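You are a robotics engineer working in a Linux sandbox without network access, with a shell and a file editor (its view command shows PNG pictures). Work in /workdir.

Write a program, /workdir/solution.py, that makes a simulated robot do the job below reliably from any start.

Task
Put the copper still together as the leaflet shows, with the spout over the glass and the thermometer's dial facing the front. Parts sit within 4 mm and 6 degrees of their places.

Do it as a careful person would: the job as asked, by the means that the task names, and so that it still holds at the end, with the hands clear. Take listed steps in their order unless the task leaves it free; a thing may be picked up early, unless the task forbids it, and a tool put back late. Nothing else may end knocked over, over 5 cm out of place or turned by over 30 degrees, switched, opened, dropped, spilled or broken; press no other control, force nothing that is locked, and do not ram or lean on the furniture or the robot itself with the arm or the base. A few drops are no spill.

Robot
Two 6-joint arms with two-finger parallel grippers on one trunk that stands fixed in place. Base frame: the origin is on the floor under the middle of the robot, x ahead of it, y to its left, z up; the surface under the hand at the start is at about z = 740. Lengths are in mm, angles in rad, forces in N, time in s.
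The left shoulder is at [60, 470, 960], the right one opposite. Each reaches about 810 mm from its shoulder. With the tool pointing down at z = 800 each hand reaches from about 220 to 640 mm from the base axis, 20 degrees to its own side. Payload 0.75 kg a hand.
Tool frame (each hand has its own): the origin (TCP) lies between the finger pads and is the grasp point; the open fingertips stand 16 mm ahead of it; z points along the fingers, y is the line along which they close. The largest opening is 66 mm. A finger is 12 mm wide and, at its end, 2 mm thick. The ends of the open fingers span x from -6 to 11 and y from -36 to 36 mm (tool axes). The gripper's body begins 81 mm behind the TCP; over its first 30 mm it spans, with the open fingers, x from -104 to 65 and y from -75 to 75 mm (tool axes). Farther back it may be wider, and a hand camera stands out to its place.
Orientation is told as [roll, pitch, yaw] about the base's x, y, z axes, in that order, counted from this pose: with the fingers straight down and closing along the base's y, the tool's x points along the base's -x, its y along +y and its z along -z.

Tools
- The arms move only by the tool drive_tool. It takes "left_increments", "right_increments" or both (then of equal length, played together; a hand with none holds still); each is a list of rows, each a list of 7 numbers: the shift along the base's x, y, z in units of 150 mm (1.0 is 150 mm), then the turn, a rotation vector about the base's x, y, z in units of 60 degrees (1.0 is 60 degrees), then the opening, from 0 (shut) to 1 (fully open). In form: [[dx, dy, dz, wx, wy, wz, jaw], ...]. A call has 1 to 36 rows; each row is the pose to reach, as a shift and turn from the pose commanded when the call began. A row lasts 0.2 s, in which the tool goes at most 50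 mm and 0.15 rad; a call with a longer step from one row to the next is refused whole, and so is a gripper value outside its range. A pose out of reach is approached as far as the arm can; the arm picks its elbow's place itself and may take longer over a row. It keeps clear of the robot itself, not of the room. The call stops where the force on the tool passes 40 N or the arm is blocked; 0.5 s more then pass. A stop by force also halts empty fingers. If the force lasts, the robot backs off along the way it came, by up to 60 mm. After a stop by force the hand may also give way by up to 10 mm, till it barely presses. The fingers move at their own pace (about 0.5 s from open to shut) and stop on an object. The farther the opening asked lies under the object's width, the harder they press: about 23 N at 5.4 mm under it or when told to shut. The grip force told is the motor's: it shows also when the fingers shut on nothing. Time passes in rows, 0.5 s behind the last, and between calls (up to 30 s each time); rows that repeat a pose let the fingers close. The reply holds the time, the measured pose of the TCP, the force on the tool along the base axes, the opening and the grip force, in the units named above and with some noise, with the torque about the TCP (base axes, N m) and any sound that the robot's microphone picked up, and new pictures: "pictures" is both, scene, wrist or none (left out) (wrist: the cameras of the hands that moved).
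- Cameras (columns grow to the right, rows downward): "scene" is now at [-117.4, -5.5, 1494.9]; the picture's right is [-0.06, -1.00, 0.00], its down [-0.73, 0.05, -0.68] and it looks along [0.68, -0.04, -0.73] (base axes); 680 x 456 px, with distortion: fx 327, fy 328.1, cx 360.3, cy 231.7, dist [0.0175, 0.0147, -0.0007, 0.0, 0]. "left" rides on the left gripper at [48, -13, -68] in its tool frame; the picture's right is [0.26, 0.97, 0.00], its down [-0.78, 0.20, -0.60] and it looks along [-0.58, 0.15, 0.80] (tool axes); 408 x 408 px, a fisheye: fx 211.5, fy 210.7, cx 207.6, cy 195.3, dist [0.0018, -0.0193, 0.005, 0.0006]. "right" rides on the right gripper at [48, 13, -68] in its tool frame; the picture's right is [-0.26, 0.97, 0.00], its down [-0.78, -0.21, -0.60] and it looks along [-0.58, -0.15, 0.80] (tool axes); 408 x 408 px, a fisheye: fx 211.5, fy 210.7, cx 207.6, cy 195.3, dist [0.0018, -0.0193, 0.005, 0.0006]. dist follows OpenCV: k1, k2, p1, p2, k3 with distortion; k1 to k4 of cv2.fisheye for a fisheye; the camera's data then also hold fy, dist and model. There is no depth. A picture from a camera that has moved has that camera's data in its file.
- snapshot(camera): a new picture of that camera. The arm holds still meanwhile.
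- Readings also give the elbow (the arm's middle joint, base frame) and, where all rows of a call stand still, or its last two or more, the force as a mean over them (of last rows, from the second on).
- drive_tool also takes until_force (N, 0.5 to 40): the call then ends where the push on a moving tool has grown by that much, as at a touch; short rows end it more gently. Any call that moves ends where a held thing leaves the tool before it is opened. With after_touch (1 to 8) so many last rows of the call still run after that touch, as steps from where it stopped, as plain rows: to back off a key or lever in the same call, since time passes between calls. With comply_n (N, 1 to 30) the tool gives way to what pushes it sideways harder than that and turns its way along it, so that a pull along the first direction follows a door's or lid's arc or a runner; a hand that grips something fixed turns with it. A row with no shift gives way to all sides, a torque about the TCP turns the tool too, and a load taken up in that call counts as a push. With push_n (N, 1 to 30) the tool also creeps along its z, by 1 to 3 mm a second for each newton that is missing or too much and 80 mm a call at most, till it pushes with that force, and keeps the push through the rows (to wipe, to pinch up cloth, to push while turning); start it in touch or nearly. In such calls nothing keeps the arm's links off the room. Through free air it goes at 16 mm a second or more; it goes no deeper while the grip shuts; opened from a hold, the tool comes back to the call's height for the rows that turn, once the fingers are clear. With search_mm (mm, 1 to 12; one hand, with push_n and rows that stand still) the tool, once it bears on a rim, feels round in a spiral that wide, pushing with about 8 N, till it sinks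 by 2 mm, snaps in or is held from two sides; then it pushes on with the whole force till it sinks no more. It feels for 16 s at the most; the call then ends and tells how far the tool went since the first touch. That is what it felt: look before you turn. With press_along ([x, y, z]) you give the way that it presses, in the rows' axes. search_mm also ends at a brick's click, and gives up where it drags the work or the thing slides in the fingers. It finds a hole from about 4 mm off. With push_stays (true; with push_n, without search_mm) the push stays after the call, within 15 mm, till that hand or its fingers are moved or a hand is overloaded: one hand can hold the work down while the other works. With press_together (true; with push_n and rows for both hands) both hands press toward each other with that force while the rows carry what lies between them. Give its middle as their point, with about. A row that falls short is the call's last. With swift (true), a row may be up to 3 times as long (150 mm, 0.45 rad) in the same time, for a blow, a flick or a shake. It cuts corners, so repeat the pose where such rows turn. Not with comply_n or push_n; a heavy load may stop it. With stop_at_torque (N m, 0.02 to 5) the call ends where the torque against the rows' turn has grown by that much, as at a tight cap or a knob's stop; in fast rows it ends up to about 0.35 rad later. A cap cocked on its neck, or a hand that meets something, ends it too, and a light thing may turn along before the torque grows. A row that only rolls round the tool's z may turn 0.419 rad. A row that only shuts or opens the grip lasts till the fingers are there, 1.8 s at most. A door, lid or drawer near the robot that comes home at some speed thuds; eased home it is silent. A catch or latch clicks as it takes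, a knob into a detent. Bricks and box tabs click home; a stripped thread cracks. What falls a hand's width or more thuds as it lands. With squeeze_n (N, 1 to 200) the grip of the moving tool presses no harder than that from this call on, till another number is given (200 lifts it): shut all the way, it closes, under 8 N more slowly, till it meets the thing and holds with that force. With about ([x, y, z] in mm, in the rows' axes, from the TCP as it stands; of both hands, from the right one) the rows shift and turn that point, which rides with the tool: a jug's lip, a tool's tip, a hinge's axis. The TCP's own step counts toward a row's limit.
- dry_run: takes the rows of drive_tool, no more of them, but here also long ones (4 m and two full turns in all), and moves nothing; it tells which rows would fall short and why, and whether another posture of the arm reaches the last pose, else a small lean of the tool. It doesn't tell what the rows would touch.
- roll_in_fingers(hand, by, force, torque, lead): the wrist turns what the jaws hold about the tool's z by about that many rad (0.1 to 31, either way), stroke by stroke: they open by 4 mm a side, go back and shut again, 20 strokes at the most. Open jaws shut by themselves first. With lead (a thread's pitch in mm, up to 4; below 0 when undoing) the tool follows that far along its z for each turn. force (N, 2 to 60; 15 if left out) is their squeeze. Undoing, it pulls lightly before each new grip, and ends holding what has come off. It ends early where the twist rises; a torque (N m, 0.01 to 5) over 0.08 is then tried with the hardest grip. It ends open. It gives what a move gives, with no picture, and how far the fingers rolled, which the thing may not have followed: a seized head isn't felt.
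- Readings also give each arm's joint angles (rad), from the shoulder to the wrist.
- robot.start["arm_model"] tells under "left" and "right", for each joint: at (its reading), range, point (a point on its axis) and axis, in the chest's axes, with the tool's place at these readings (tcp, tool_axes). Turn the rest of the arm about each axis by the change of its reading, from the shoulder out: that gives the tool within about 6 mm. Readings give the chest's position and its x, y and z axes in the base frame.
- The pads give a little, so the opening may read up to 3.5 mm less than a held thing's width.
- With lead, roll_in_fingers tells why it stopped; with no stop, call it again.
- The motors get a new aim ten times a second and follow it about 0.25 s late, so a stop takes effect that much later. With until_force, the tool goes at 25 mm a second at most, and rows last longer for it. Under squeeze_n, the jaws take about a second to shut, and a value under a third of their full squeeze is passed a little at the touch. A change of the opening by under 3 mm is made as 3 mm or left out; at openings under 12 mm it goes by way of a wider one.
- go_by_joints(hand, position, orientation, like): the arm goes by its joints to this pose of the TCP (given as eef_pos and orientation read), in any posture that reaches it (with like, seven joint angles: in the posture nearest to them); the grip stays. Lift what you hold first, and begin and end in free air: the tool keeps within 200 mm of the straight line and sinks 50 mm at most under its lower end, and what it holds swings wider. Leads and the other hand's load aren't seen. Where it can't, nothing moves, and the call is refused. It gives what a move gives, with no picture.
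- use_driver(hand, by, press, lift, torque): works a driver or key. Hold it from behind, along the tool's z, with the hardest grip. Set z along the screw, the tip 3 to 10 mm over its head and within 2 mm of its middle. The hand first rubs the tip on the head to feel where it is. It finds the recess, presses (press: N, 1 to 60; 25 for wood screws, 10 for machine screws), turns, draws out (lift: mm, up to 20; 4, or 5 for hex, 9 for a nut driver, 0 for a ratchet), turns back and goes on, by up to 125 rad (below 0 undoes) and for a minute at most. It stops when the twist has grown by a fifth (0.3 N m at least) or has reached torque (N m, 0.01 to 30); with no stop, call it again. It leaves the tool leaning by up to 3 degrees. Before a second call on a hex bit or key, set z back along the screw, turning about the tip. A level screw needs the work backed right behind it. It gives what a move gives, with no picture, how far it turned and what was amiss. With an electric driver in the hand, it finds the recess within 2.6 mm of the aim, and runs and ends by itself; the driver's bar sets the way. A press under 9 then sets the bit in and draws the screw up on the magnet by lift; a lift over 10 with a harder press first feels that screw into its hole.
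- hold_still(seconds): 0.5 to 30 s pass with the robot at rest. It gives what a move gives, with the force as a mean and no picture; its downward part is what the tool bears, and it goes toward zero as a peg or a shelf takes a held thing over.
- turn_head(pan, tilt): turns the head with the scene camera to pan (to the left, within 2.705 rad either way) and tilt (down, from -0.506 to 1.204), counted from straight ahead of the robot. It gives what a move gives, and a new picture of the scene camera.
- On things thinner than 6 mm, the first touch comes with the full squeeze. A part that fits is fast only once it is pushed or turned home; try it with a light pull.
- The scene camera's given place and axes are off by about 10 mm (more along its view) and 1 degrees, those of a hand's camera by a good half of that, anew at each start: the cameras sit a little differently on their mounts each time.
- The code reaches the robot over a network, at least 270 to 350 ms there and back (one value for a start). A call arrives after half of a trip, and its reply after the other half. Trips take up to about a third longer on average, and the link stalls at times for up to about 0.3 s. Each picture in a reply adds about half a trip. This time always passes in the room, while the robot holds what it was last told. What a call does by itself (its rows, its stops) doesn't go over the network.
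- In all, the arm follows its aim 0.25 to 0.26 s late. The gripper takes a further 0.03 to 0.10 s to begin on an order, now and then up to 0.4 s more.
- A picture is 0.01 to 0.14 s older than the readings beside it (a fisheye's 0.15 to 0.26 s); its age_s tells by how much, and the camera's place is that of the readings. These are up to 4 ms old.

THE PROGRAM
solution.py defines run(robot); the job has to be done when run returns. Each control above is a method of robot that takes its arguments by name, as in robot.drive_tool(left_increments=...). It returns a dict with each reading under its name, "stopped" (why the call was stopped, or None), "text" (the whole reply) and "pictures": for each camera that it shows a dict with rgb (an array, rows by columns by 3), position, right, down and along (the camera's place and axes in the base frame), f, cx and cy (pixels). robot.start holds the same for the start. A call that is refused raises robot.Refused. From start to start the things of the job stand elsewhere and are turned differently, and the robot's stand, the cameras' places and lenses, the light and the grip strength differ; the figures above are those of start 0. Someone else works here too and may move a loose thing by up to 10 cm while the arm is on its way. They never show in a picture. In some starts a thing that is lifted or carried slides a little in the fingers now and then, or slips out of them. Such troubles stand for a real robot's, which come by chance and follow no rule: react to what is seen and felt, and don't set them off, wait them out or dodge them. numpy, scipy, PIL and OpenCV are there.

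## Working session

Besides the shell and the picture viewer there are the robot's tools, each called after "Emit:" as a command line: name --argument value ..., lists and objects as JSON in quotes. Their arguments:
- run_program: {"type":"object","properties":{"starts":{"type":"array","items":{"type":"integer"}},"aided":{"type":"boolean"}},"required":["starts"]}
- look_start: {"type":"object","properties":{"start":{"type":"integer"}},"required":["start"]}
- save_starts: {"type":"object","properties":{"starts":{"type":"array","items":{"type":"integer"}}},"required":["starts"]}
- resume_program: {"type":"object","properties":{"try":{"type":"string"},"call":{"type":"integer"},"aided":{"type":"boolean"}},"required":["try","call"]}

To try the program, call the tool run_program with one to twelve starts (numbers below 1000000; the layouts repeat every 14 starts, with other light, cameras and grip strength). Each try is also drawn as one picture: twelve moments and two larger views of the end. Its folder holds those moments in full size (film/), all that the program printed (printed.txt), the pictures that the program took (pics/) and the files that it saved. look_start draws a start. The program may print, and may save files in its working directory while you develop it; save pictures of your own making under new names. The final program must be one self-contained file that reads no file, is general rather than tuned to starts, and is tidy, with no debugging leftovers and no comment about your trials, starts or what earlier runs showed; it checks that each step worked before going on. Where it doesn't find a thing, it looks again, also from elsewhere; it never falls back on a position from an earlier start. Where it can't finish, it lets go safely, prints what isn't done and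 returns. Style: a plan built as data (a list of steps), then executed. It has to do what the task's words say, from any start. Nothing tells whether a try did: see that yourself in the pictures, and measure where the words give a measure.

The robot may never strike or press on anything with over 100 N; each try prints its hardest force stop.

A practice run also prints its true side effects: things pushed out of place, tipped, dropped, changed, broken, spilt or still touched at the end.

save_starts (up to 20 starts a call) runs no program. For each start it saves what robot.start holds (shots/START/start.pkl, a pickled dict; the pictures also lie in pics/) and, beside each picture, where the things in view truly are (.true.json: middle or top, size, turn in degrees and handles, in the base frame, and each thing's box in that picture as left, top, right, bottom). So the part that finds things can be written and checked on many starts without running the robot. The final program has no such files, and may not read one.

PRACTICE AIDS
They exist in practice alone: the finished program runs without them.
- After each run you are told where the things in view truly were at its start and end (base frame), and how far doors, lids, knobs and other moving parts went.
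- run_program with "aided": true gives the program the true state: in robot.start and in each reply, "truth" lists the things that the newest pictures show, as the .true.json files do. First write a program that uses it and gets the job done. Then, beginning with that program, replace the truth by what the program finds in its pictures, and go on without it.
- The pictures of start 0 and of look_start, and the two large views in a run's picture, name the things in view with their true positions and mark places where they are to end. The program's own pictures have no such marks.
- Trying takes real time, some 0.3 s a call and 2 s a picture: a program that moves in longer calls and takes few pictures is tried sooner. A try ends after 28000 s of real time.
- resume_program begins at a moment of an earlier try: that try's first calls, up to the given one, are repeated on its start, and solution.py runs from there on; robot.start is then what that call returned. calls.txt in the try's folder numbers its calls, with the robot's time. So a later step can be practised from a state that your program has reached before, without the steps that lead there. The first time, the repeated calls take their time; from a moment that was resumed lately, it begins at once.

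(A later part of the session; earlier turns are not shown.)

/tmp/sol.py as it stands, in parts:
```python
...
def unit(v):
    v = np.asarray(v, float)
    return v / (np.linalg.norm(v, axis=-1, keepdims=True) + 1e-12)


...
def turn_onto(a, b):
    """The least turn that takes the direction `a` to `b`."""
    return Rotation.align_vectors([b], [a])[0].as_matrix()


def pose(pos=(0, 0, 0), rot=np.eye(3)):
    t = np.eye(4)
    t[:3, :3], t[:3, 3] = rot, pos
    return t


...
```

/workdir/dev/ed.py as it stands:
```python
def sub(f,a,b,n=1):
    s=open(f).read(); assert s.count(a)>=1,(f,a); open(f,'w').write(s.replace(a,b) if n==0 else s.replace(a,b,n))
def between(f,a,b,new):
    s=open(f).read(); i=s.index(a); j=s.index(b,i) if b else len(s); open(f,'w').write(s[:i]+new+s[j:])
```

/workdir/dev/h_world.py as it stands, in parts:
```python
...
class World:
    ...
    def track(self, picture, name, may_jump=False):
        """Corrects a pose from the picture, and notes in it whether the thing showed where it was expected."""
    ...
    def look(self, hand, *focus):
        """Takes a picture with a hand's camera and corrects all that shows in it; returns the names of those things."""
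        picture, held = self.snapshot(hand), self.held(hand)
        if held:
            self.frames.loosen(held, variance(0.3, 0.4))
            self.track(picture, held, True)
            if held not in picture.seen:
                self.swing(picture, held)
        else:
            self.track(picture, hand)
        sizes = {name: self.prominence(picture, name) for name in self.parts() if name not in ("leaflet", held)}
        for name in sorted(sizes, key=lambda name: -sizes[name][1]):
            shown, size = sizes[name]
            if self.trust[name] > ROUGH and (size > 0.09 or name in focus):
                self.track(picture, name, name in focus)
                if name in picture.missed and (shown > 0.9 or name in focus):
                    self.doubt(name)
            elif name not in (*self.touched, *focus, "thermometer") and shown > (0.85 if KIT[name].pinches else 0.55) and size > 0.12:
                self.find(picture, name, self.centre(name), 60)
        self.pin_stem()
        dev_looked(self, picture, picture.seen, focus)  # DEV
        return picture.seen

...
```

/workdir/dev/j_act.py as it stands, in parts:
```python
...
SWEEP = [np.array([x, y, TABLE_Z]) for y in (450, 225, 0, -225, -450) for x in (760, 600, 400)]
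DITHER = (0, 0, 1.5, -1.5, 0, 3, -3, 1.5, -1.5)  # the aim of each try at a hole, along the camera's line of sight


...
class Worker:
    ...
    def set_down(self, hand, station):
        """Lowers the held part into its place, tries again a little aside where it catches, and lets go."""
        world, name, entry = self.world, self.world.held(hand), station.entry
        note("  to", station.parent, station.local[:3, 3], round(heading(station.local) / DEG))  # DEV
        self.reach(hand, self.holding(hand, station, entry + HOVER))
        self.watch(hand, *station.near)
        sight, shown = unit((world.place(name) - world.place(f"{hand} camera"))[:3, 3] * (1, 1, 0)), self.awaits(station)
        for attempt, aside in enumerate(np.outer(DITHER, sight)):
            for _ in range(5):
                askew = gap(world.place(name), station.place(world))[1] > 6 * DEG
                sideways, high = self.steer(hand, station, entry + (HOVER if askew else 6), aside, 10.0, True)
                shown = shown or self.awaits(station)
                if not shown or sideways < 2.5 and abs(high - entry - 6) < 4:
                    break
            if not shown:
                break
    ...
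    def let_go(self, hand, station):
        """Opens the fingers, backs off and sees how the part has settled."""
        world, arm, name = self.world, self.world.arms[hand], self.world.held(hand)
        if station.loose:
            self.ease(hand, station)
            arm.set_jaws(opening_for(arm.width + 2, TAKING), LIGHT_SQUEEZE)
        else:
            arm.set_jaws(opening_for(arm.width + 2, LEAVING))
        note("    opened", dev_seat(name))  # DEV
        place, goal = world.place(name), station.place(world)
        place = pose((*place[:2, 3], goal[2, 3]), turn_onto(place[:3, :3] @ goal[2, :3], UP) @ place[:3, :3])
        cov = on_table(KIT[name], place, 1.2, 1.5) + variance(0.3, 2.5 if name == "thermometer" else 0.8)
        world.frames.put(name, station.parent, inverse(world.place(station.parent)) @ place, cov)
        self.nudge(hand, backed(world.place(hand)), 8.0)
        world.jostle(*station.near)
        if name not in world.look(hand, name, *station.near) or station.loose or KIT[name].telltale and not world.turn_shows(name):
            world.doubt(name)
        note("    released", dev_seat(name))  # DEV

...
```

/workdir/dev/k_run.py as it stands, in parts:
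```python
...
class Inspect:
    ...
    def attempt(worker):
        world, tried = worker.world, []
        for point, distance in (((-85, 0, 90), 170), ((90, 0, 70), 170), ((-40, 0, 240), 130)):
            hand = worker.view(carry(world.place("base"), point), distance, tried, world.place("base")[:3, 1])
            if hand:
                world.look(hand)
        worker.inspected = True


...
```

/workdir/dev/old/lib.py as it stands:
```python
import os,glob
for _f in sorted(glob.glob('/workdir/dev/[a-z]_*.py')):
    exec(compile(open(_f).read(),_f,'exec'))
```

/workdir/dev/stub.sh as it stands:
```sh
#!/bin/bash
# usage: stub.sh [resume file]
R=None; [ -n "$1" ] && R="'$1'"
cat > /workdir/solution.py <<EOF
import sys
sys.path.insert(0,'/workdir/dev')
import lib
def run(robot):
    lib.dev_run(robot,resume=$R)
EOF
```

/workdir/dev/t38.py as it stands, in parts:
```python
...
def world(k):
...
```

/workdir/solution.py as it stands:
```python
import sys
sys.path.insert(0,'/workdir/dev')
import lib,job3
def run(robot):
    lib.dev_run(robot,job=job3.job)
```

```bash
cd /workdir/dev; cat job3.py; sed -n 735,790p ../runs/021_start81/out.txt | sed -e 's/hold [0-9./~]* //; s/glas [0-9./~]* //; s/triv [0-9./~]* //; s/TRIV! [0-9./~]* //' | grep -v "approach\|dial marks" | cut -c1-210
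```

```text
import lib
from lib import *
def job(robot):
    lib.run(robot); wk=DEVS['worker']; w=wk.world; DEVS['final']=True; ok=[s.done(wk) for s in PLAN]; DEVS['final']=False
    note('RUN DONE',all(ok),'clock',DEVS['clock'],'real',round(time.time()-DEVS['t0']))
    if not all(ok): return
    g=PLAN[-2].goals[0]; sets=[(1,0),(1,3),(3,3),(-1,0)]; o=int(os.getcwd().split('start')[1])
    for k in range(o,o+8):
        if time.time()-DEVS['t0']>2500: break
        lib.REST,lib.SOFT=sets[k%4]
        try:
            wk.turn_in_place('thermometer',g); a=offs(w); ok=wk.confirm('thermometer')
            note('EXP',sets[k%4],dev_seat('thermometer'),'est',a,ok and offs(w),'bucket',dev_seat('bucket').split('yaw')[1])
            if not ok: wk.account('thermometer')
        except Hitch as h: note('HITCH',h); break
    wk.put_away(); wk.park(*HANDS)
def offs(w):
    T=inverse(w.place('pipe')@WELL)@w.place('thermometer'); return f"{T[:2,3]} {np.hypot(*T[:2,3]):.1f} yaw {heading(w.frames.between('thermometer','base'))/DEG:.1f}"
EXP (-1, 0) true [-53.1  -2.2 280. ] yaw 0 tilt 5 est [-0.   4.6] 4.6 yaw -1.2 [1. 2.] 2.3 yaw -0.8 bucket  16 tilt 0
  plan twist thermometer: right cost 0.4 width 11.4 from -1 to 0
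   #282 c672 r righ 0.84/0.4 pipe 0.36/1.6 base 0.82/0.8 pot 0.46/0.6~ head 0.71/0.4 ther 0.69/1.2 thermometer [-4.7  1.3 -0.5] yaw -0.5 tilt 1.9/5
   #283 c674 r righ 0.81/0.4 pipe 0.35/1.3 base 0.87/0.5 pot 0.66/0.6 ther 0.66/1.0 head 0.72/0.3 thermometer [-4.6  1.3 -0.4] yaw 0.0 tilt 1.7/5
   #284 c676 r righ 0.83/0.3 pipe 0.54/1.4 base 0.92/0.1 pot 0.64/0.4~ ther 0.65/0.8 head 0.69/0.5 thermometer [-4.5  1.2 -0.3] yaw 0.1 tilt 1.7/5
    closed: width 10.9 of 11.4, grip off [-0.4  0.   1.3 -0.6 -0.5  0.4]
      jump pipe 0.45 1.1 -> 0.65 [-0.  -1.3  0.7  1.1  2.4 -1.6]
   #285 c678 r ther 0.71/1.7 pipe 0.65/0.6 base 0.93/0.0 pot 0.63/0.4~ head 0.69/0.5 thermometer [-4.2 -0.7  0.6] yaw 0.6 tilt 4.7/4
   #286 c680 r ther 0.67/0.8 pipe 0.60/0.9 pot 0.58/0.2~ base 0.97/0.1 head 0.69/0.4 thermometer [-4.2 -0.6  0.8] yaw 0.1 tilt 1.2/7
   #287 c682 r ther 0.66/0.6 pipe 0.66/0.8 pot 0.70/0.1~ base 0.93/0.4 head 0.72/0.2 thermometer [-3.5 -0.5  0.8] yaw 0.1 tilt 1.5/5
    to -1 0.0 off [-0.5  0.4 -1.3] [-4.9, -3.1, -2.4] true [-50.7  -4.9 280. ] yaw 0 tilt 5
    ease 0.64 -1.3 true [-50.7  -4.9 280. ] yaw 0 tilt 5
   #288 c684 r ther 0.71/0.4 pipe 0.65/1.1 pot 0.61/0.1~ base 0.93/0.2 head 0.69/0.6 thermometer [-3.9 -0.9  0.6] yaw 0.2 tilt 0.1/6
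    to -1 0.0 off [ 0.3  0.3 -0.4] [-6.0, -2.9, -3.6] true [-50.7  -4.9 281. ] yaw 0 tilt 6
    ease 0.44 -0.4 true [-50.7  -4.9 281. ] yaw 0 tilt 6
    opened true [-55.1  -1.7 280. ] yaw -1 tilt 6
   #289 c687 r righ 0.84/0.4 pipe 0.59/1.6 base 0.91/0.3 pot 0.58/0.2~ ther 0.70/2.4 head 0.64/0.3 thermometer [-3.8 -5.3  2.4] yaw -2.8 tilt 3.8/6
    released true [-55.1  -1.7 280. ] yaw -1 tilt 6
   #290 c690 r righ 0.86/0.4 pipe 0.36/0.6 base 0.76/0.2 pot 0.51/0.5~ head 0.69/0.4 ther 0.63/1.5 buck 0.82/0.3~ thermometer [-3.7 -3.9  3.3] yaw -1.4 tilt 7.1/6
    confirm thermometer: seen True moved 2.1 3.8 settled True [-3.7 -3.9  3.3] yaw -1.4 tilt 7.1/6
   #291 c692 r righ 0.92/0.5 base 0.70/0.3 pipe 0.60/3.3 buck 0.68/1.7 pot 0.63/0.6 head 0.53/1.0 ther 0.82/4.2 thermometer [-3.8  0.6 -0.4] yaw -0.8 tilt 7.0/6
    confirm thermometer: seen True moved 5.9 0.7 settled True [-3.8  0.6 -0.4] yaw -0.8 tilt 7.0/6
   #292 c695 l left 0.67/0.4 PIPE! 0.18/1.1 base 0.69/0.7 buck 0.54/1.0~ pot 0.48/0.2~ HEAD! 0.23/0.8 ther 0.67/1.1 thermometer [-3.9  0.8 -0.7] yaw -0.6 tilt 7.3/6
    confirm thermometer: seen True moved 0.4 0.7 settled True [-3.9  0.8 -0.7] yaw -0.6 tilt 7.3/6
EXP (1, 0) true [-55.1  -1.7 280. ] yaw -1 tilt 6 est [-2.4  2. ] 3.1 yaw -3.8 [-5.7  3.3] 6.6 yaw -1.5 bucket  16 tilt 0
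  plan twist thermometer: right cost 0.4 width 11.4 from -1 to 0
   #293 c699 r righ 0.84/0.3 PIPE! 0.25/0.3 base 0.78/0.1 pot 0.40/0.4~ head 0.69/0.4 ther 0.67/0.9 thermometer [-3.9  0.9 -0.6] yaw -0.4 tilt 7.1/6
   #294 c701 r righ 0.79/0.3 pipe 0.39/1.0 base 0.78/0.2 pot 0.41/0.2~ ther 0.73/0.9 head 0.59/0.5 thermometer [-3.9  0.9 -0.5] yaw -0.1 tilt 7.0/6
   #295 c703 r righ 0.79/0.3 pipe 0.48/0.4 base 0.81/0.2 pot 0.47/0.4~ ther 0.65/0.9 head 0.68/0.4 thermometer [-3.9  1.  -0.4] yaw 0.2 tilt 6.9/6
    closed: width 10.9 of 11.4, grip off [-0.3 -0.   1.1  0.1 -0.2  0.2]
   #296 c705 r ther 0.68/1.9 pipe 0.49/0.3 base 0.78/0.0 pot 0.48/0.3~ head 0.69/0.3 thermometer [-4.2 -0.   1. ] yaw 0.4 tilt 6.3/6
   #297 c707 r ther 0.71/0.4 pipe 0.60/1.8 base 0.85/0.4 pot 0.54/0.1~ head 0.66/0.5 thermometer [-3.3  0.   0.8] yaw 0.1 tilt 1.0/2
   #298 c710 r ther 0.73/0.3 pipe 0.43/1.4 base 0.90/0.5 pot 0.53/0.4~ head 0.60/0.6 thermometer [-2.9  0.   1.6] yaw -0.1 tilt 0.5/3
    to -1 0.0 off [0.2 0.3 0.4] [-5.5, -3.2, -2.4] true [-51.9  -5.6 280. ] yaw 0 tilt 3
    ease 0.39 0.4 true [-51.9  -5.6 280. ] yaw 0 tilt 3
    opened true [-53.8  -1.  280. ] yaw -2 tilt 3
      jump pipe 0.40 1.8 -> 0.57 [ 0.7 -1.6 -0.5 -2.   0.5 -1.1]
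   #299 c713 r righ 0.85/0.5 pipe 0.57/0.6 base 0.88/0.2 pot 0.46/0.3~ ther 0.74/2.5 head 0.64/0.4 thermometer [-4.2 -2.4  1.3] yaw -1.2 tilt 4.7/3
    released true [-53.8  -1.  280. ] yaw -2 tilt 3
   #300 c717 r righ 0.90/0.4 pipe 0.33/0.8 base 0.85/0.4 pot 0.58/0.3 head 0.61/0.5 ther 0.61/1.1 thermometer [-3.4 -1.   1.6] yaw -0.7 tilt 4.7/3
    confirm thermometer: seen True moved 1.7 0.5 settled True [-3.4 -1.   1.6] yaw -0.7 tilt 4.7/3
   #301 c719 r righ 0.91/0.5 base 0.74/0.4 pipe 0.66/4.1 buck 0.64/1.9~ pot 0.59/0.6 head 0.60/0.9 ther 0.83/2.3 thermometer [-4.2  1.2 -0.5] yaw -0.1 tilt 5.4/3
    confirm thermometer: seen True moved 3.0 2.5 settled True [-4.2  1.2 -0.5] yaw -0.1 tilt 5.4/3
EXP (1, 3) true [-53.8  -1.  280. ] yaw -2 tilt 3 est [-3.4  0.8] 3.5 yaw -3.0 [-1.7  1.8] 2.5 yaw -2.0 bucket  16 tilt 0
  plan twist thermometer: right cost 0.4 width 11.4 from -2 to 0
   #302 c722 r righ 0.83/0.3 PIPE! 0.31/1.0 base 0.78/0.2 pot 0.53/0.1 head 0.74/0.4 ther 0.72/0.3 thermometer [-4.2  1.2 -0.4] yaw 0.1 tilt 5.3/3
   #303 c724 r righ 0.83/0.3 pipe 0.43/1.2 base 0.77/0.5 pot 0.44/0.1~ ther 0.70/0.8 head 0.68/0.2 thermometer [-4.2  1.2 -0.3] yaw 0.3 tilt 5.3/3
```

```bash
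cd /workdir/dev; cat > /tmp/e.py <<'E'
from ed import *
sub('h_world.py','''                self.track(picture, name, name in focus)
''','''                self.track(picture, name, name in (focus[:1] if self.frames.parent[name] == "base" else focus))
''')
sub('h_world.py','''        """Takes a picture with a hand's camera and corrects all that shows in it; returns the names of those things."""''',
'''        """Takes a picture with a hand's camera and corrects all that shows in it; returns the names of those things.
        The things in `focus` may have jumped, but of those that sit on the base only the first."""''')
sub('j_act.py','''DITHER = (0, 0, 1.5, -1.5, 0, 3, -3, 1.5, -1.5)  # the aim of each try at a hole, along the camera's line of sight
''','''DITHER = np.array([(0, 0), (0, 0), (2, 0), (-2, 0), (0, 2), (0, -2), (3.5, 0), (-3.5, 0), (0, 0)])  # along and across the view
PLAY = 1.2  # how far a part can be off the middle of its hole
''')
sub('j_act.py','enumerate(np.outer(DITHER, sight))','enumerate(DITHER @ [sight, np.cross(UP, sight)])')
sub('j_act.py','''        place = pose((*place[:2, 3], goal[2, 3]), turn_onto(place[:3, :3] @ goal[2, :3], UP) @ place[:3, :3])
''','''        aside = (place - goal)[:3, 3] * (1, 1, 0)
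        aside = unit(aside) * min(np.linalg.norm(aside), PLAY) if station.entry else aside
        place = pose(goal[:3, 3] + aside, turn_onto(place[:3, :3] @ goal[2, :3], UP) @ place[:3, :3])
''')
sub('k_run.py','''world.place("base")[:3, 1])''','''np.outer((1, -1), world.place("base")[:3, 1]))''')
E
PYTHONPATH=. python /tmp/e.py; ./stub.sh; cat ../solution.py
```

```text
import sys
sys.path.insert(0,'/workdir/dev')
import lib
def run(robot):
    lib.dev_run(robot,resume=None)
```

Emit:
run_program --starts '[84,85,86,87,88,89,90,91,92,93]' --aided true

```text
start 84: the program ran to its end; ended at 454 s after 142 calls; force stops 0; side effects: none; picture: runs/022_start84/film.png
truly, at the start (base frame, mm): still base middle [359.0, -82.0, 779.0], turned 87.0 degrees; spirit burner middle [326.0, 295.0, 758.0], turned 93.0 degrees; iron trivet middle [711.0, 192.0, 769.0], turned -51.0 degrees; copper pot middle [454.0, 178.0, 784.0], turned 4.0 degrees; onion head middle [617.0, 353.0, 779.0], turned -132.0 degrees; tasting glass middle [383.0, -504.0, 764.0], turned 141.0 degrees; cooling bucket middle [442.0, -356.0, 792.0], turned -63.0 degrees; swan neck pipe middle [643.0, -277.0, 799.0], turned -85.0 degrees; dial thermometer middle [799.0, -394.0, 753.0], turned 160.0 degrees; pipe holder middle [645.0, -305.0, 770.0], turned -85.0 degrees
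truly, at the end (base frame, mm): still base middle [359.0, -82.0, 779.0], turned 87.0 degrees; spirit burner middle [355.0, -167.0, 774.0], turned 149.0 degrees; iron trivet middle [356.0, 362.0, 769.0], turned -119.0 degrees; copper pot middle [454.0, 178.0, 784.0], turned 4.0 degrees; onion head middle [617.0, 353.0, 779.0], turned -132.0 degrees; tasting glass middle [383.0, -504.0, 764.0], turned 141.0 degrees; cooling bucket middle [442.0, -356.0, 792.0], turned -63.0 degrees; swan neck pipe middle [643.0, -277.0, 799.0], turned -85.0 degrees; dial thermometer middle [799.0, -394.0, 753.0], turned 160.0 degrees
While trying to put the trivet in its place: the left arm has no free way
While trying to put the trivet in its place: the left arm has no free way
While trying to put the trivet in its place: the left arm has no free way
While trying to put the trivet in its place: the left arm has no free way
While trying to put the trivet in its place: the left arm has no free way
While trying to put the trivet in its place: the left arm has no free way
While trying to put the trivet in its place: the left arm has no free way
While trying to put the trivet in its place: the left arm has no free way
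While trying to put the trivet in its place: the left arm has no free way
While trying to put the trivet in its place: the left arm has no free way
While trying to put the trivet in its place: the left arm has no free way
While trying to put the trivet in its place: the left arm has no free way
While trying to put the trivet in its place: the left arm has no free way
While trying to put the trivet in its place: the left arm has no free way
While trying to put the trivet in its place: the left arm has no free way
While trying to put the trivet in its place: the left arm has no free way
Not done: put the trivet in its place
Not done: put the pot in its place
Not done: put the head in its place
Not done: put the glass in its place
Not done: put the bucket in its place
Not done: put the pipe in its place
Not done: put the thermometer in its place
Not done: check the whole still

start 85: the program ran to its end; ended at 661 s after 218 calls; force stops 0; side effects: none; picture: runs/022_start85/film.png
truly, at the start (base frame, mm): still base middle [458.0, 39.0, 779.0], turned -27.0 degrees; spirit burner middle [593.0, 364.0, 758.0], turned 80.0 degrees; iron trivet middle [751.0, 337.0, 769.0], turned -134.0 degrees; copper pot middle [462.0, 324.0, 784.0], turned -177.0 degrees; onion head middle [564.0, 474.0, 779.0], turned -2.0 degrees; tasting glass middle [419.0, -256.0, 764.0], turned -95.0 degrees; cooling bucket middle [747.0, -346.0, 792.0], turned -67.0 degrees; swan neck pipe middle [614.0, -245.0, 799.0], turned -92.0 degrees; dial thermometer middle [610.0, -367.0, 778.0], turned -92.0 degrees; pipe holder middle [613.0, -273.0, 770.0], turned -92.0 degrees
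truly, at the end (base frame, mm): still base middle [458.0, 39.0, 779.0], turned -27.0 degrees; iron trivet middle [384.0, 74.0, 777.0], turned -146.0 degrees; copper pot middle [382.0, 76.0, 842.0], turned 153.0 degrees; onion head middle [575.0, 450.0, 779.0], turned -106.0 degrees; tasting glass middle [419.0, -256.0, 764.0], turned -95.0 degrees; cooling bucket middle [747.0, -346.0, 792.0], turned -67.0 degrees; swan neck pipe middle [614.0, -245.0, 799.0], turned -92.0 degrees; dial thermometer middle [610.0, -367.0, 778.0], turned -92.0 degrees
While trying to put the trivet in its place: the trivet doesn't show in the fingers
While trying to put the head in its place: the fingers missed the head
While trying to put the head in its place: the fingers missed the head
While trying to put the head in its place: no hand can move the head
While trying to put the head in its place: no hand can move the head
While trying to put the head in its place: no hand can move the head
While trying to put the head in its place: no hand can move the head
While trying to put the head in its place: no hand can move the head
While trying to put the head in its place: no hand can move the head
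While trying to put the head in its place: no hand can move the head
While trying to put the head in its place: no hand can move the head
While trying to put the head in its place: no hand can move the head
While trying to put the head in its place: no hand can move the head
While trying to put the head in its place: no hand can move the head
While trying to put the head in its place: no hand can move the head
While trying to put the head in its place: no hand can move the head
While trying to put the head in its place: no hand can move the head
Not done: put the head in its place
Not done: put the glass in its place
Not done: put the bucket in its place
Not done: put the pipe in its place
Not done: put the thermometer in its place
Not done: check the whole still

start 86: the program ran to its end; ended at 473 s after 182 calls; force stops 0; side effects: none; picture: runs/022_start86/film.png
truly, at the start (base frame, mm): still base middle [452.0, -56.0, 779.0], turned 0.0 degrees; spirit burner middle [623.0, 147.0, 758.0], turned 140.0 degrees; iron trivet middle [526.0, 309.0, 769.0], turned 143.0 degrees; copper pot middle [322.0, 326.0, 784.0], turned -116.0 degrees; onion head middle [725.0, 322.0, 779.0], turned -59.0 degrees; tasting glass middle [404.0, -383.0, 764.0], turned -124.0 degrees; cooling bucket middle [445.0, -262.0, 792.0], turned 70.0 degrees; swan neck pipe middle [635.0, -257.0, 799.0], turned -80.0 degrees; dial thermometer middle [706.0, -367.0, 766.0], turned -138.0 degrees; pipe holder middle [640.0, -284.0, 770.0], turned -80.0 degrees
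truly, at the end (base frame, mm): still base middle [452.0, -56.0, 779.0], turned 0.0 degrees; iron trivet middle [365.0, -58.0, 777.0], turned 120.0 degrees; copper pot middle [368.0, -55.0, 842.0], turned 0.0 degrees; onion head middle [368.0, -56.0, 913.0], turned -79.0 degrees; tasting glass middle [333.0, -435.0, 764.0], turned -128.0 degrees; cooling bucket middle [445.0, -262.0, 792.0], turned 70.0 degrees; swan neck pipe middle [635.0, -257.0, 799.0], turned -80.0 degrees; dial thermometer middle [706.0, -367.0, 766.0], turned -138.0 degrees
While trying to put the glass in its place: the right arm has no free way
While trying to put the glass in its place: the right arm has no free way
While trying to put the glass in its place: the right arm has no free way
While trying to put the glass in its place: the right arm has no free way
While trying to put the glass in its place: the right arm has no free way
While trying to put the glass in its place: the right arm has no free way
While trying to put the glass in its place: the right arm has no free way
While trying to put the glass in its place: the right arm has no free way
While trying to put the glass in its place: the right arm has no free way
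While trying to put the glass in its place: the right arm has no free way
While trying to put the glass in its place: the right arm has no free way
While trying to put the glass in its place: the right arm has no free way
While trying to put the glass in its place: the right arm has no free way
While trying to put the glass in its place: the right arm has no free way
While trying to put the glass in its place: the right arm has no free way
While trying to put the glass in its place: the right arm has no free way
Not done: put the glass in its place
Not done: put the bucket in its place
Not done: put the pipe in its place
Not done: put the thermometer in its place
Not done: check the whole still

start 87: the program ran to its end; ended at 939 s after 359 calls; force stops 0; side effects: none; picture: runs/022_start87/film.png
truly, at the start (base frame, mm): still base middle [481.0, 88.0, 779.0], turned 161.0 degrees; spirit burner middle [552.0, 271.0, 758.0], turned -162.0 degrees; iron trivet middle [581.0, 391.0, 769.0], turned 95.0 degrees; copper pot middle [316.0, 359.0, 784.0], turned -61.0 degrees; onion head middle [757.0, 501.0, 779.0], turned 84.0 degrees; tasting glass middle [500.0, -302.0, 764.0], turned -58.0 degrees; cooling bucket middle [457.0, -133.0, 792.0], turned 96.0 degrees; swan neck pipe middle [613.0, -203.0, 799.0], turned -93.0 degrees; dial thermometer middle [597.0, -479.0, 753.0], turned 87.0 degrees
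truly, at the end (base frame, mm): still base middle [483.0, 87.0, 779.0], turned 161.0 degrees; spirit burner middle [564.0, 59.0, 774.0], turned 81.0 degrees; iron trivet middle [562.0, 55.0, 777.0], turned 160.0 degrees; copper pot middle [565.0, 58.0, 842.0], turned 161.0 degrees; onion head middle [564.0, 58.0, 913.0], turned 49.0 degrees; tasting glass middle [360.0, 131.0, 780.0], turned -176.0 degrees; cooling bucket middle [413.0, 114.0, 864.0], turned 157.0 degrees; swan neck pipe middle [499.0, 81.0, 951.0], turned 160.0 degrees; dial thermometer middle [537.0, 68.0, 1011.0], turned 160.0 degrees

start 88: the program ran to its end; ended at 835 s after 330 calls; force stops 0; side effects: none; picture: runs/022_start88/film.png
truly, at the start (base frame, mm): still base middle [446.0, -23.0, 779.0], turned 174.0 degrees; spirit burner middle [780.0, 299.0, 758.0], turned -91.0 degrees; iron trivet middle [656.0, 232.0, 769.0], turned -97.0 degrees; copper pot middle [482.0, 225.0, 784.0], turned -13.0 degrees; onion head middle [517.0, 395.0, 779.0], turned -128.0 degrees; tasting glass middle [539.0, -379.0, 764.0], turned -66.0 degrees; cooling bucket middle [516.0, -263.0, 792.0], turned 109.0 degrees; swan neck pipe middle [657.0, -292.0, 799.0], turned -92.0 degrees; dial thermometer middle [610.0, -480.0, 746.0], turned -95.0 degrees; pipe holder middle [656.0, -320.0, 770.0], turned -92.0 degrees
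truly, at the end (base frame, mm): still base middle [446.0, -23.0, 779.0], turned 174.0 degrees; spirit burner middle [531.0, -31.0, 774.0], turned -166.0 degrees; iron trivet middle [534.0, -29.0, 777.0], turned -66.0 degrees; copper pot middle [532.0, -31.0, 842.0], turned -6.0 degrees; onion head middle [531.0, -31.0, 913.0], turned -90.0 degrees; tasting glass middle [316.0, -9.0, 780.0], turned -141.0 degrees; cooling bucket middle [372.0, -15.0, 864.0], turned 173.0 degrees; swan neck pipe middle [461.0, -25.0, 951.0], turned 174.0 degrees; dial thermometer middle [500.0, -30.0, 1011.0], turned 173.0 degrees

start 89: the program ran to its end; ended at 731 s after 309 calls; force stops 0; side effects: none; picture: runs/022_start89/film.png
truly, at the start (base frame, mm): still base middle [338.0, 20.0, 779.0], turned 90.0 degrees; spirit burner middle [432.0, 481.0, 758.0], turned -16.0 degrees; iron trivet middle [646.0, 229.0, 769.0], turned -7.0 degrees; copper pot middle [457.0, 272.0, 784.0], turned -2.0 degrees; onion head middle [630.0, 454.0, 779.0], turned 133.0 degrees; tasting glass middle [457.0, -381.0, 764.0], turned 151.0 degrees; cooling bucket middle [348.0, -241.0, 792.0], turned 67.0 degrees; swan neck pipe middle [629.0, -219.0, 799.0], turned -72.0 degrees; dial thermometer middle [667.0, -335.0, 778.0], turned -72.0 degrees; pipe holder middle [638.0, -245.0, 770.0], turned -72.0 degrees
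truly, at the end (base frame, mm): still base middle [338.0, 20.0, 779.0], turned 90.0 degrees; spirit burner middle [338.0, -64.0, 774.0], turned -160.0 degrees; iron trivet middle [338.0, -63.0, 777.0], turned -31.0 degrees; copper pot middle [338.0, -66.0, 842.0], turned -92.0 degrees; onion head middle [338.0, -65.0, 913.0], turned 132.0 degrees; tasting glass middle [340.0, 152.0, 780.0], turned 115.0 degrees; cooling bucket middle [338.0, 97.0, 864.0], turned 89.0 degrees; swan neck pipe middle [338.0, 5.0, 951.0], turned 90.0 degrees; dial thermometer middle [338.0, -35.0, 1011.0], turned 89.0 degrees
While trying to put the glass in its place: the glass has slid in the fingers

start 90: the program ran to its end; ended at 823 s after 332 calls; force stops 0; side effects: none; picture: runs/022_start90/film.png
truly, at the start (base frame, mm): still base middle [436.0, 13.0, 779.0], turned 10.0 degrees; spirit burner middle [558.0, 316.0, 758.0], turned 149.0 degrees; iron trivet middle [679.0, 274.0, 769.0], turned 157.0 degrees; copper pot middle [414.0, 221.0, 784.0], turned 88.0 degrees; onion head middle [626.0, 455.0, 779.0], turned 145.0 degrees; tasting glass middle [416.0, -419.0, 764.0], turned -170.0 degrees; cooling bucket middle [408.0, -232.0, 792.0], turned 101.0 degrees; swan neck pipe middle [622.0, -256.0, 799.0], turned -86.0 degrees; dial thermometer middle [792.0, -389.0, 753.0], turned 178.0 degrees; pipe holder middle [624.0, -283.0, 770.0], turned -86.0 degrees
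truly, at the end (base frame, mm): still base middle [436.0, 13.0, 779.0], turned 10.0 degrees; iron trivet middle [351.0, -5.0, 777.0], turned 130.0 degrees; copper pot middle [352.0, -3.0, 842.0], turned 9.0 degrees; onion head middle [353.0, -3.0, 913.0], turned 155.0 degrees; tasting glass middle [567.0, 35.0, 780.0], turned 90.0 degrees; cooling bucket middle [511.0, 27.0, 864.0], turned 9.0 degrees; swan neck pipe middle [421.0, 10.0, 951.0], turned 12.0 degrees; dial thermometer middle [382.0, 2.0, 1011.0], turned 10.0 degrees
While trying to put the bucket in its place: the bucket has slid in the fingers

start 91: the program ran to its end; ended at 698 s after 278 calls; force stops 0; side effects: none; picture: runs/022_start91/film.png
truly, at the start (base frame, mm): still base middle [423.0, -60.0, 779.0], turned -160.0 degrees; spirit burner middle [532.0, 132.0, 758.0], turned 132.0 degrees; iron trivet middle [651.0, 236.0, 769.0], turned -66.0 degrees; copper pot middle [407.0, 306.0, 784.0], turned 17.0 degrees; onion head middle [737.0, 382.0, 779.0], turned -173.0 degrees; tasting glass middle [471.0, -509.0, 764.0], turned -43.0 degrees; cooling bucket middle [493.0, -321.0, 792.0], turned 8.0 degrees; swan neck pipe middle [670.0, -310.0, 799.0], turned -108.0 degrees; dial thermometer middle [633.0, -477.0, 746.0], turned -32.0 degrees; pipe holder middle [662.0, -336.0, 770.0], turned -108.0 degrees
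truly, at the end (base frame, mm): still base middle [423.0, -60.0, 779.0], turned -160.0 degrees; spirit burner middle [503.0, -31.0, 774.0], turned 4.0 degrees; iron trivet middle [504.0, -28.0, 777.0], turned -40.0 degrees; copper pot middle [503.0, -32.0, 842.0], turned -160.0 degrees; onion head middle [503.0, -32.0, 913.0], turned 163.0 degrees; tasting glass middle [301.0, -104.0, 780.0], turned -20.0 degrees; cooling bucket middle [351.0, -86.0, 864.0], turned -160.0 degrees; swan neck pipe middle [436.0, -56.0, 951.0], turned -161.0 degrees; dial thermometer middle [474.0, -43.0, 1011.0], turned -160.0 degrees
While trying to put the burner in its place: the burner isn't where it was

start 92: the program ran to its end; ended at 594 s after 253 calls; force stops 0; side effects: none; picture: runs/022_start92/film.png
truly, at the start (base frame, mm): still base middle [377.0, 28.0, 779.0], turned -2.0 degrees; spirit burner middle [432.0, 461.0, 758.0], turned -178.0 degrees; iron trivet middle [679.0, 289.0, 769.0], turned 89.0 degrees; copper pot middle [440.0, 310.0, 784.0], turned -10.0 degrees; onion head middle [649.0, 513.0, 779.0], turned -146.0 degrees; tasting glass middle [544.0, -252.0, 764.0], turned -9.0 degrees; cooling bucket middle [484.0, -151.0, 792.0], turned -5.0 degrees; swan neck pipe middle [650.0, -186.0, 799.0], turned -91.0 degrees; dial thermometer middle [642.0, -344.0, 766.0], turned -40.0 degrees
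truly, at the end (base frame, mm): still base middle [377.0, 28.0, 779.0], turned -2.0 degrees; iron trivet middle [291.0, 34.0, 777.0], turned -1.0 degrees; copper pot middle [290.0, 31.0, 842.0], turned 179.0 degrees; onion head middle [291.0, 32.0, 913.0], turned -117.0 degrees; tasting glass middle [509.0, 25.0, 780.0], turned -74.0 degrees; cooling bucket middle [452.0, 25.0, 864.0], turned -2.0 degrees; swan neck pipe middle [361.0, 30.0, 951.0], turned -2.0 degrees; dial thermometer middle [321.0, 33.0, 1011.0], turned -1.0 degrees

start 93: the program ran to its end; ended at 1007 s after 347 calls; force stops 0; side effects: none; picture: runs/022_start93/film.png
truly, at the start (base frame, mm): still base middle [451.0, -3.0, 779.0], turned -151.0 degrees; spirit burner middle [714.0, 337.0, 758.0], turned -85.0 degrees; iron trivet middle [607.0, 231.0, 769.0], turned 2.0 degrees; copper pot middle [388.0, 275.0, 784.0], turned 6.0 degrees; onion head middle [404.0, 523.0, 779.0], turned -28.0 degrees; tasting glass middle [517.0, -371.0, 764.0], turned -89.0 degrees; cooling bucket middle [323.0, -254.0, 792.0], turned 135.0 degrees; swan neck pipe middle [626.0, -294.0, 799.0], turned -107.0 degrees; dial thermometer middle [642.0, -468.0, 746.0], turned -52.0 degrees; pipe holder middle [618.0, -321.0, 770.0], turned -107.0 degrees
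truly, at the end (base frame, mm): still base middle [451.0, -3.0, 779.0], turned -151.0 degrees; iron trivet middle [527.0, 42.0, 777.0], turned -32.0 degrees; copper pot middle [527.0, 39.0, 842.0], turned -152.0 degrees; onion head middle [526.0, 38.0, 913.0], turned 20.0 degrees; tasting glass middle [337.0, -66.0, 780.0], turned -61.0 degrees; cooling bucket middle [384.0, -40.0, 864.0], turned -151.0 degrees; swan neck pipe middle [464.0, 4.0, 951.0], turned -151.0 degrees; dial thermometer middle [499.0, 24.0, 1011.0], turned -152.0 degrees
```

```bash
cd /workdir/dev
for s in 84 86; do echo == $s; grep -n -m1 -B14 "no free way" ../runs/022_start$s/out.txt | sed -e 's/hold [0-9./~]* //' | cut -c1-190;  grep -n -m1 -A8 "no free way" ../runs/022_start$s/out.txt | tail -8| cut -c1-190; done
```

```text
== 84
96-    released true [-85.1  -0.5  16.5] yaw 62 tilt 0
97-  check trivet 505.0 -8.0 mm tilt 0.0 turn -17.2 true [ 289.7 -334.6    0.5] yaw -138 tilt 0
98-STEP c118 t360 put the trivet in its place unsure: []
99-  check trivet 505.0 -8.0 mm tilt 0.0 turn -17.2 true [ 289.7 -334.6    0.5] yaw -138 tilt 0
100-  plan trivet: left cost 5.5 (direct inf) width 3.8 swivel 0 tilt 40
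101-   #45 c122 l left 0.84/1.6 triv 0.92/1.1 trivet [  8.8 -11.2   0.2] yaw -0.3 tilt 0.1/0
102-    approach 28: off 49.0 mm 0.5 deg [  4.7  -1.4 -48.8]
103-   #46 c124 l left 0.80/1.5 triv 0.87/1.4 trivet [  8.7 -11.2   0.2] yaw -0.2 tilt 0.2/0
104-    approach 0: off 27.6 mm 0.6 deg [  0.1   0.2 -27.6]
105-   #47 c126 l left 0.82/1.3 triv 0.82/1.0 HOLD! 0.00/0.0 trivet [  8.7 -11.2   0.2] yaw -0.2 tilt 0.2/0
106-    approach 0: off 1.3 mm 0.4 deg [-0.5  0.1  1.2]
107-    closed: width 5.0 of 3.8, grip off [-0.6 -0.   0.7  0.2  0.2  0.2]
108-   #48 c129 l triv 0.88/1.7 trivet [  9.3 -10.9  -0.3] yaw -0.3 tilt 0.9/1
109-  to None [541.7  -3.  740. ] 30
110:HITCH the left arm has no free way
111-STEP c129 t396 put the trivet in its place unsure: []
112-  to None [541.7  -3.  740. ] 30
113-HITCH the left arm has no free way
114-STEP c129 t396 put the trivet in its place unsure: []
115-  to None [541.7  -3.  740. ] 30
116-HITCH the left arm has no free way
117-STEP c129 t396 put the trivet in its place unsure: []
118-  to None [541.7  -3.  740. ] 30
== 86
140-    released true [-84.    0.  134.5] yaw -79 tilt 0
141-  check glass 375.8 -16.2 mm tilt 0.2 turn -0.0 true [ -48.  -327.     0.5] yaw -124 tilt 0
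142-STEP c160 t418 put the glass in its place unsure: []
143-  check glass 375.8 -16.2 mm tilt 0.2 turn -0.0 true [ -48.  -327.     0.5] yaw -124 tilt 0
144-  plan glass: right cost 3.1 (direct 3.1) width 7.0 swivel 0 tilt 32
145-   #63 c164 r righ 0.93/0.9 buck 0.76/0.6~v0 glas 0.88/0.6 glass [ 5.5 -3.1  0.1] yaw 0.0 tilt 0.0/0
146-    approach 28: off 49.7 mm 0.6 deg [ -0.9  -2.3 -49.7]
147-   #64 c166 r righ 0.91/0.8 buck 0.65/0.6~v0 glas 0.88/0.8 glass [ 5.5 -3.1  0.1] yaw -0.0 tilt 0.0/0
148-    approach 0: off 26.6 mm 0.3 deg [  0.8  -0.8 -26.5]
149-   #65 c168 r righ 0.86/0.7 buck 0.68/0.9~v0 glas 0.81/1.0 glass [ 5.6 -3.1  0.1] yaw 0.0 tilt 0.0/0
150-    approach 0: off 2.5 mm 0.4 deg [1.6 0.7 1.7]
151-    closed: width 5.3 of 7.0, grip off [ 1.9  0.   1.8 -0.5  0.1  0. ]
152-   #66 c171 r glas 0.82/0.5 buck 0.74/0.9~v0 glass [ 6.5 -3.9 -0. ] yaw -0.0 tilt 1.0/1
153-  to base [131.3   0.   16.3] -100
154:HITCH the right arm has no free way
155-STEP c171 t446 put the glass in its place unsure: []
156-  to base [131.3   0.   16.3] -100
157-HITCH the right arm has no free way
158-STEP c171 t446 put the glass in its place unsure: []
159-  to base [131.3   0.   16.3] -100
160-HITCH the right arm has no free way
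161-STEP c171 t446 put the glass in its place unsure: []
162-  to base [131.3   0.   16.3] -100
```

```bash
cd /workdir/dev; grep -n -m1 -A62 "STEP.*head" ../runs/022_start85/out.txt | sed -e 's/hold [0-9./~]* //; s/base [0-9./~]* //' | cut -c1-170; tail -3 ../runs/022_start85/out.txt | cut -c1-200
```

```text
1:STEP c0 t0 find the base and the parts unsure: ['base', 'pot', 'bucket', 'head', 'holder', 'burner', 'glass', 'trivet', 'pipe', 'thermometer']
2-   #1 c4 s leaf 0.59/0.3 pot 0.67/0.3~v-5 buck 0.76/0.4~v0 head 0.71/0.2 burn 0.77/0.0 glas 0.81/0.7 triv 0.39/0.2 pipe 0.76/0.1 leaflet -
3-   #2 c7 l LEFT! 0.23/2.0 pipe 0.82/0.6
4-   #3 c10 l left 0.37/1.5 HOLD! 0.00/0.1 PIPE! 0.00/0.1
5-   #4 c13 l LEFT! 0.03/0.8 pot 0.74/1.6v42 head 0.76/0.4
6-   #5 c17 r righ 0.88/2.2 pipe 0.85/0.5 buck 0.72/1.1v1 pot 0.51/1.0v1
7-   #6 c20 r righ 0.77/0.9 pipe 0.84/0.9 buck 0.65/1.3~v-7
8-   #7 c23 r righ 0.81/0.5 pipe 0.81/0.6 buck 0.65/1.1~v-3
9-STEP c23 t57 put the burner in its place unsure: ['base', 'pot', 'bucket', 'head', 'holder', 'burner', 'glass', 'trivet', 'pipe', 'thermometer']
10-   #8 c26 l LEFT! 0.04/1.5 pipe 0.83/0.8 buck 0.72/1.0~v-1 base [ 8.8 10.   0.4] yaw 1.3 tilt 0.1/0
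11-    confirm base: seen True moved 1.3 0.1 settled True [ 8.8 10.   0.4] yaw 1.3 tilt 0.1/0
12-   #9 c28 l LEFT! 0.03/1.1 pot 0.83/1.2v36 head 0.81/0.6 pipe 0.79/0.6 buck 0.61/0.8~v-2 pot [ 3.1 11.9  0.1] yaw 1.3 tilt 0.1/0
13-    confirm pot: seen True moved 1.2 0.1 settled True [ 3.1 11.9  0.1] yaw 1.3 tilt 0.1/0
14-   #10 c31 r righ 0.84/0.4 buck 0.67/2.9~v-7 HOLD! 0.10/0.3 bucket [-12.1  27.6   0.1] yaw -99.3 tilt 0.0/0
15-    confirm bucket: seen True moved 4.0 0.1 settled False [-12.1  27.6   0.1] yaw -99.3 tilt 0.0/0
16-   #11 c33 r righ 0.67/0.5 pipe 0.79/0.6 buck 0.65/0.8~v-9 bucket [-12.4  27.5   0.1] yaw -99.2 tilt 0.0/0
17-    confirm bucket: seen True moved 0.3 0.1 settled False [-12.4  27.5   0.1] yaw -99.2 tilt 0.0/0
18-   #12 c35 r righ 0.90/0.4 buck 0.75/1.4~v-6 pipe 0.62/1.1 bucket [-13.5  27.2   0.1] yaw -99.2 tilt 0.0/0
19-    confirm bucket: seen True moved 1.4 100.1 settled True [14.3 13.4  0. ] yaw 0.8 tilt 0.0/0
20-   #13 c38 r righ 0.82/0.3 buck 0.72/0.8v9 HOLD! 0.28/0.2 pipe 0.53/0.4 bucket [13.2 12.6  0. ] yaw 0.9 tilt 0.1/0
21-    confirm bucket: seen True moved 1.4 0.1 settled True [13.2 12.6  0. ] yaw 0.9 tilt 0.1/0
22-   #14 c41 l LEFT! 0.02/0.7 pot 0.42/0.9~v-18 head 0.82/1.2 head [-1.2 13.2  0. ] yaw -0.0 tilt 0.0/0
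23-    confirm head: seen True moved 1.3 0.0 settled True [-1.2 13.2  0. ] yaw -0.0 tilt 0.0/0
24-   #15 c44 r righ 0.87/0.2 pipe 0.82/0.5 buck 0.78/0.9v13 holder [11.5 11.5  0.3] yaw 1.1 tilt 0.0/0
25-    confirm holder: seen True moved 0.9 0.1 settled True [11.5 11.5  0.3] yaw 1.1 tilt 0.0/0
26-   #16 c47 l LEFT! 0.07/0.8 pot 0.66/0.4v13 BASE! 0.10/0.1 head 0.80/0.5 burner [ 1.3 13.2 -0. ] yaw 0.0 tilt 0.0/0
27-    confirm burner: seen True moved 0.8 0.0 settled True [ 0.6 13.4 -0. ] yaw 0.0 tilt 0.0/0
28-   #17 c49 l LEFT! 0.03/1.0 pot 0.53/1.9v14 head 0.85/0.5 burn 0.71/0.5 burner [ 1.4 12.7  0. ] yaw 0.0 tilt 0.0/0
29-    confirm burner: seen True moved 1.0 0.0 settled True [ 1.4 12.7  0. ] yaw 0.0 tilt 0.0/0
30-   #18 c52 r righ 0.92/0.3 pipe 0.92/0.3 buck 0.78/0.7v3 pot 0.43/1.1~v-6 glass [12.5  6.8 -0. ] yaw 0.0 tilt 0.0/0
31-    confirm glass: seen True moved 1.3 0.0 settled True [11.6  7.8  0. ] yaw -0.0 tilt 0.0/0
32-   #19 c54 r righ 0.90/0.1 glas 0.88/0.6 buck 0.99/0.2~v0 glass [12.   7.9  0.1] yaw 0.0 tilt 0.0/0
33-    confirm glass: seen True moved 0.4 0.0 settled True [12.   7.9  0.1] yaw 0.0 tilt 0.0/0
34-   #20 c56 r righ 0.74/0.4 trivet [-589.6 -888.4    0. ] yaw -44.9 tilt 0.0/0
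35-    confirm trivet: seen False moved 0.0 0.0 settled False [-589.6 -888.4    0. ] yaw -44.9 tilt 0.0/0
36-   #21 c58 r righ 0.88/0.3 trivet [-589.6 -888.4    0. ] yaw -44.9 tilt 0.0/0
37-    confirm trivet: seen False moved 0.0 0.0 settled False [-589.6 -888.4    0. ] yaw -44.9 tilt 0.0/0
38-   #22 c60 r righ 0.88/0.2
39-   #23 c62 s pot 0.73/0.2~v-3 buck 0.69/0.2v2 head 0.66/0.2 burn 0.78/0.0 glas 0.82/0.1
40-   #24 c63 s pot 0.73/0.2~v-3 buck 0.68/0.1v2 head 0.68/0.1 burn 0.77/0.1 glas 0.81/0.1
41-   #25 c64 s pot 0.74/0.1~v-3 buck 0.69/0.1v2 head 0.69/0.1 burn 0.77/0.1 glas 0.82/0.1
42-   #26 c66 r righ 0.91/0.2 pipe 0.77/0.5 buck 0.68/0.9v8
43-   #27 c68 r righ 0.91/0.3 pipe 0.94/0.3 buck 0.70/0.8v8 glas 0.80/0.7 pot 0.52/0.5~v-6
44-   #28 c70 r righ 0.89/0.2 pipe 0.79/0.1 buck 0.70/0.9v13
45-   #29 c72 r righ 0.82/0.3 pipe 0.83/0.5 buck 0.68/0.5v10
46-   #30 c74 r righ 0.87/0.3 pot 0.60/0.4v2
47-   #31 c76 r righ 0.85/0.3 buck 0.73/0.7v7 HOLD! 0.22/0.1
48-   #32 c78 r righ 0.84/0.1 pipe 0.67/0.5 buck 0.73/0.6v8 hold 0.34/0.2
49-   #33 c80 r righ 0.83/0.2 pot 0.86/0.5v2 pipe 0.91/0.3
50-   #34 c83 l LEFT! 0.02/0.4 pot 0.84/0.9v39 pipe 0.81/0.2 buck 0.66/0.4~v0
51-   #35 c85 l LEFT! 0.05/1.2 PIPE! 0.22/0.3 BUCK! 0.00/0.0 base 0.84/0.5
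52-   #36 c87 l LEFT! 0.03/1.3 burn 0.87/0.5
53-   #37 c89 l LEFT! 0.03/1.1 triv 0.96/0.6 trivet [ 2.1 16.8 -0. ] yaw 0.8 tilt 0.1/0
54-    confirm trivet: seen True moved 0.2 0.1 settled True [ 2.1 16.8 -0. ] yaw 0.8 tilt 0.1/0
55-   #38 c92 r righ 0.83/0.2 pipe 0.81/0.4 buck 0.74/0.5v6 triv 0.59/0.2~ pipe [11.7 12.2  0.7] yaw 1.2 tilt 0.1/0
56-    confirm pipe: seen True moved 0.2 0.0 settled True [11.7 12.2  0.7] yaw 1.2 tilt 0.1/0
57-   #39 c94 r righ 0.89/0.1 pipe 0.86/0.3 buck 0.71/0.4v11 base 0.99/0.2
58-      poll 1 views 43/9 [14.  11.1  0.3] yaw 1.1 tilt 0.0/0
59-      dial marks 0.086 size 0.79 side -1.0 odds 0.7 true: dial
60-   #40 c96 r righ 0.79/0.5 pipe 0.96/0.3 buck 0.71/0.8v13 ther 0.76/1.0 thermometer [13.9 11.3  0.3] yaw 1.2 tilt 0.0/0
61-      poll 2 views 108/14 [13.9 11.3  0.3] yaw 1.2 tilt 0.0/0
62-    confirm thermometer: seen True moved 0.1 0.2 settled False [13.9 11.3  0.3] yaw 1.2 tilt 0.0/0
63-      dial marks 0.086 size 0.71 side -1.0 odds 1.4 true: dial
  check thermometer 162.6 -81.6 mm tilt 0.2 turn -64.2 true [ 319.8 -292.7   47. ] yaw -65 tilt 0
  check lean apart 162.47 
END clock 660.9 real 952 cpu 194
```

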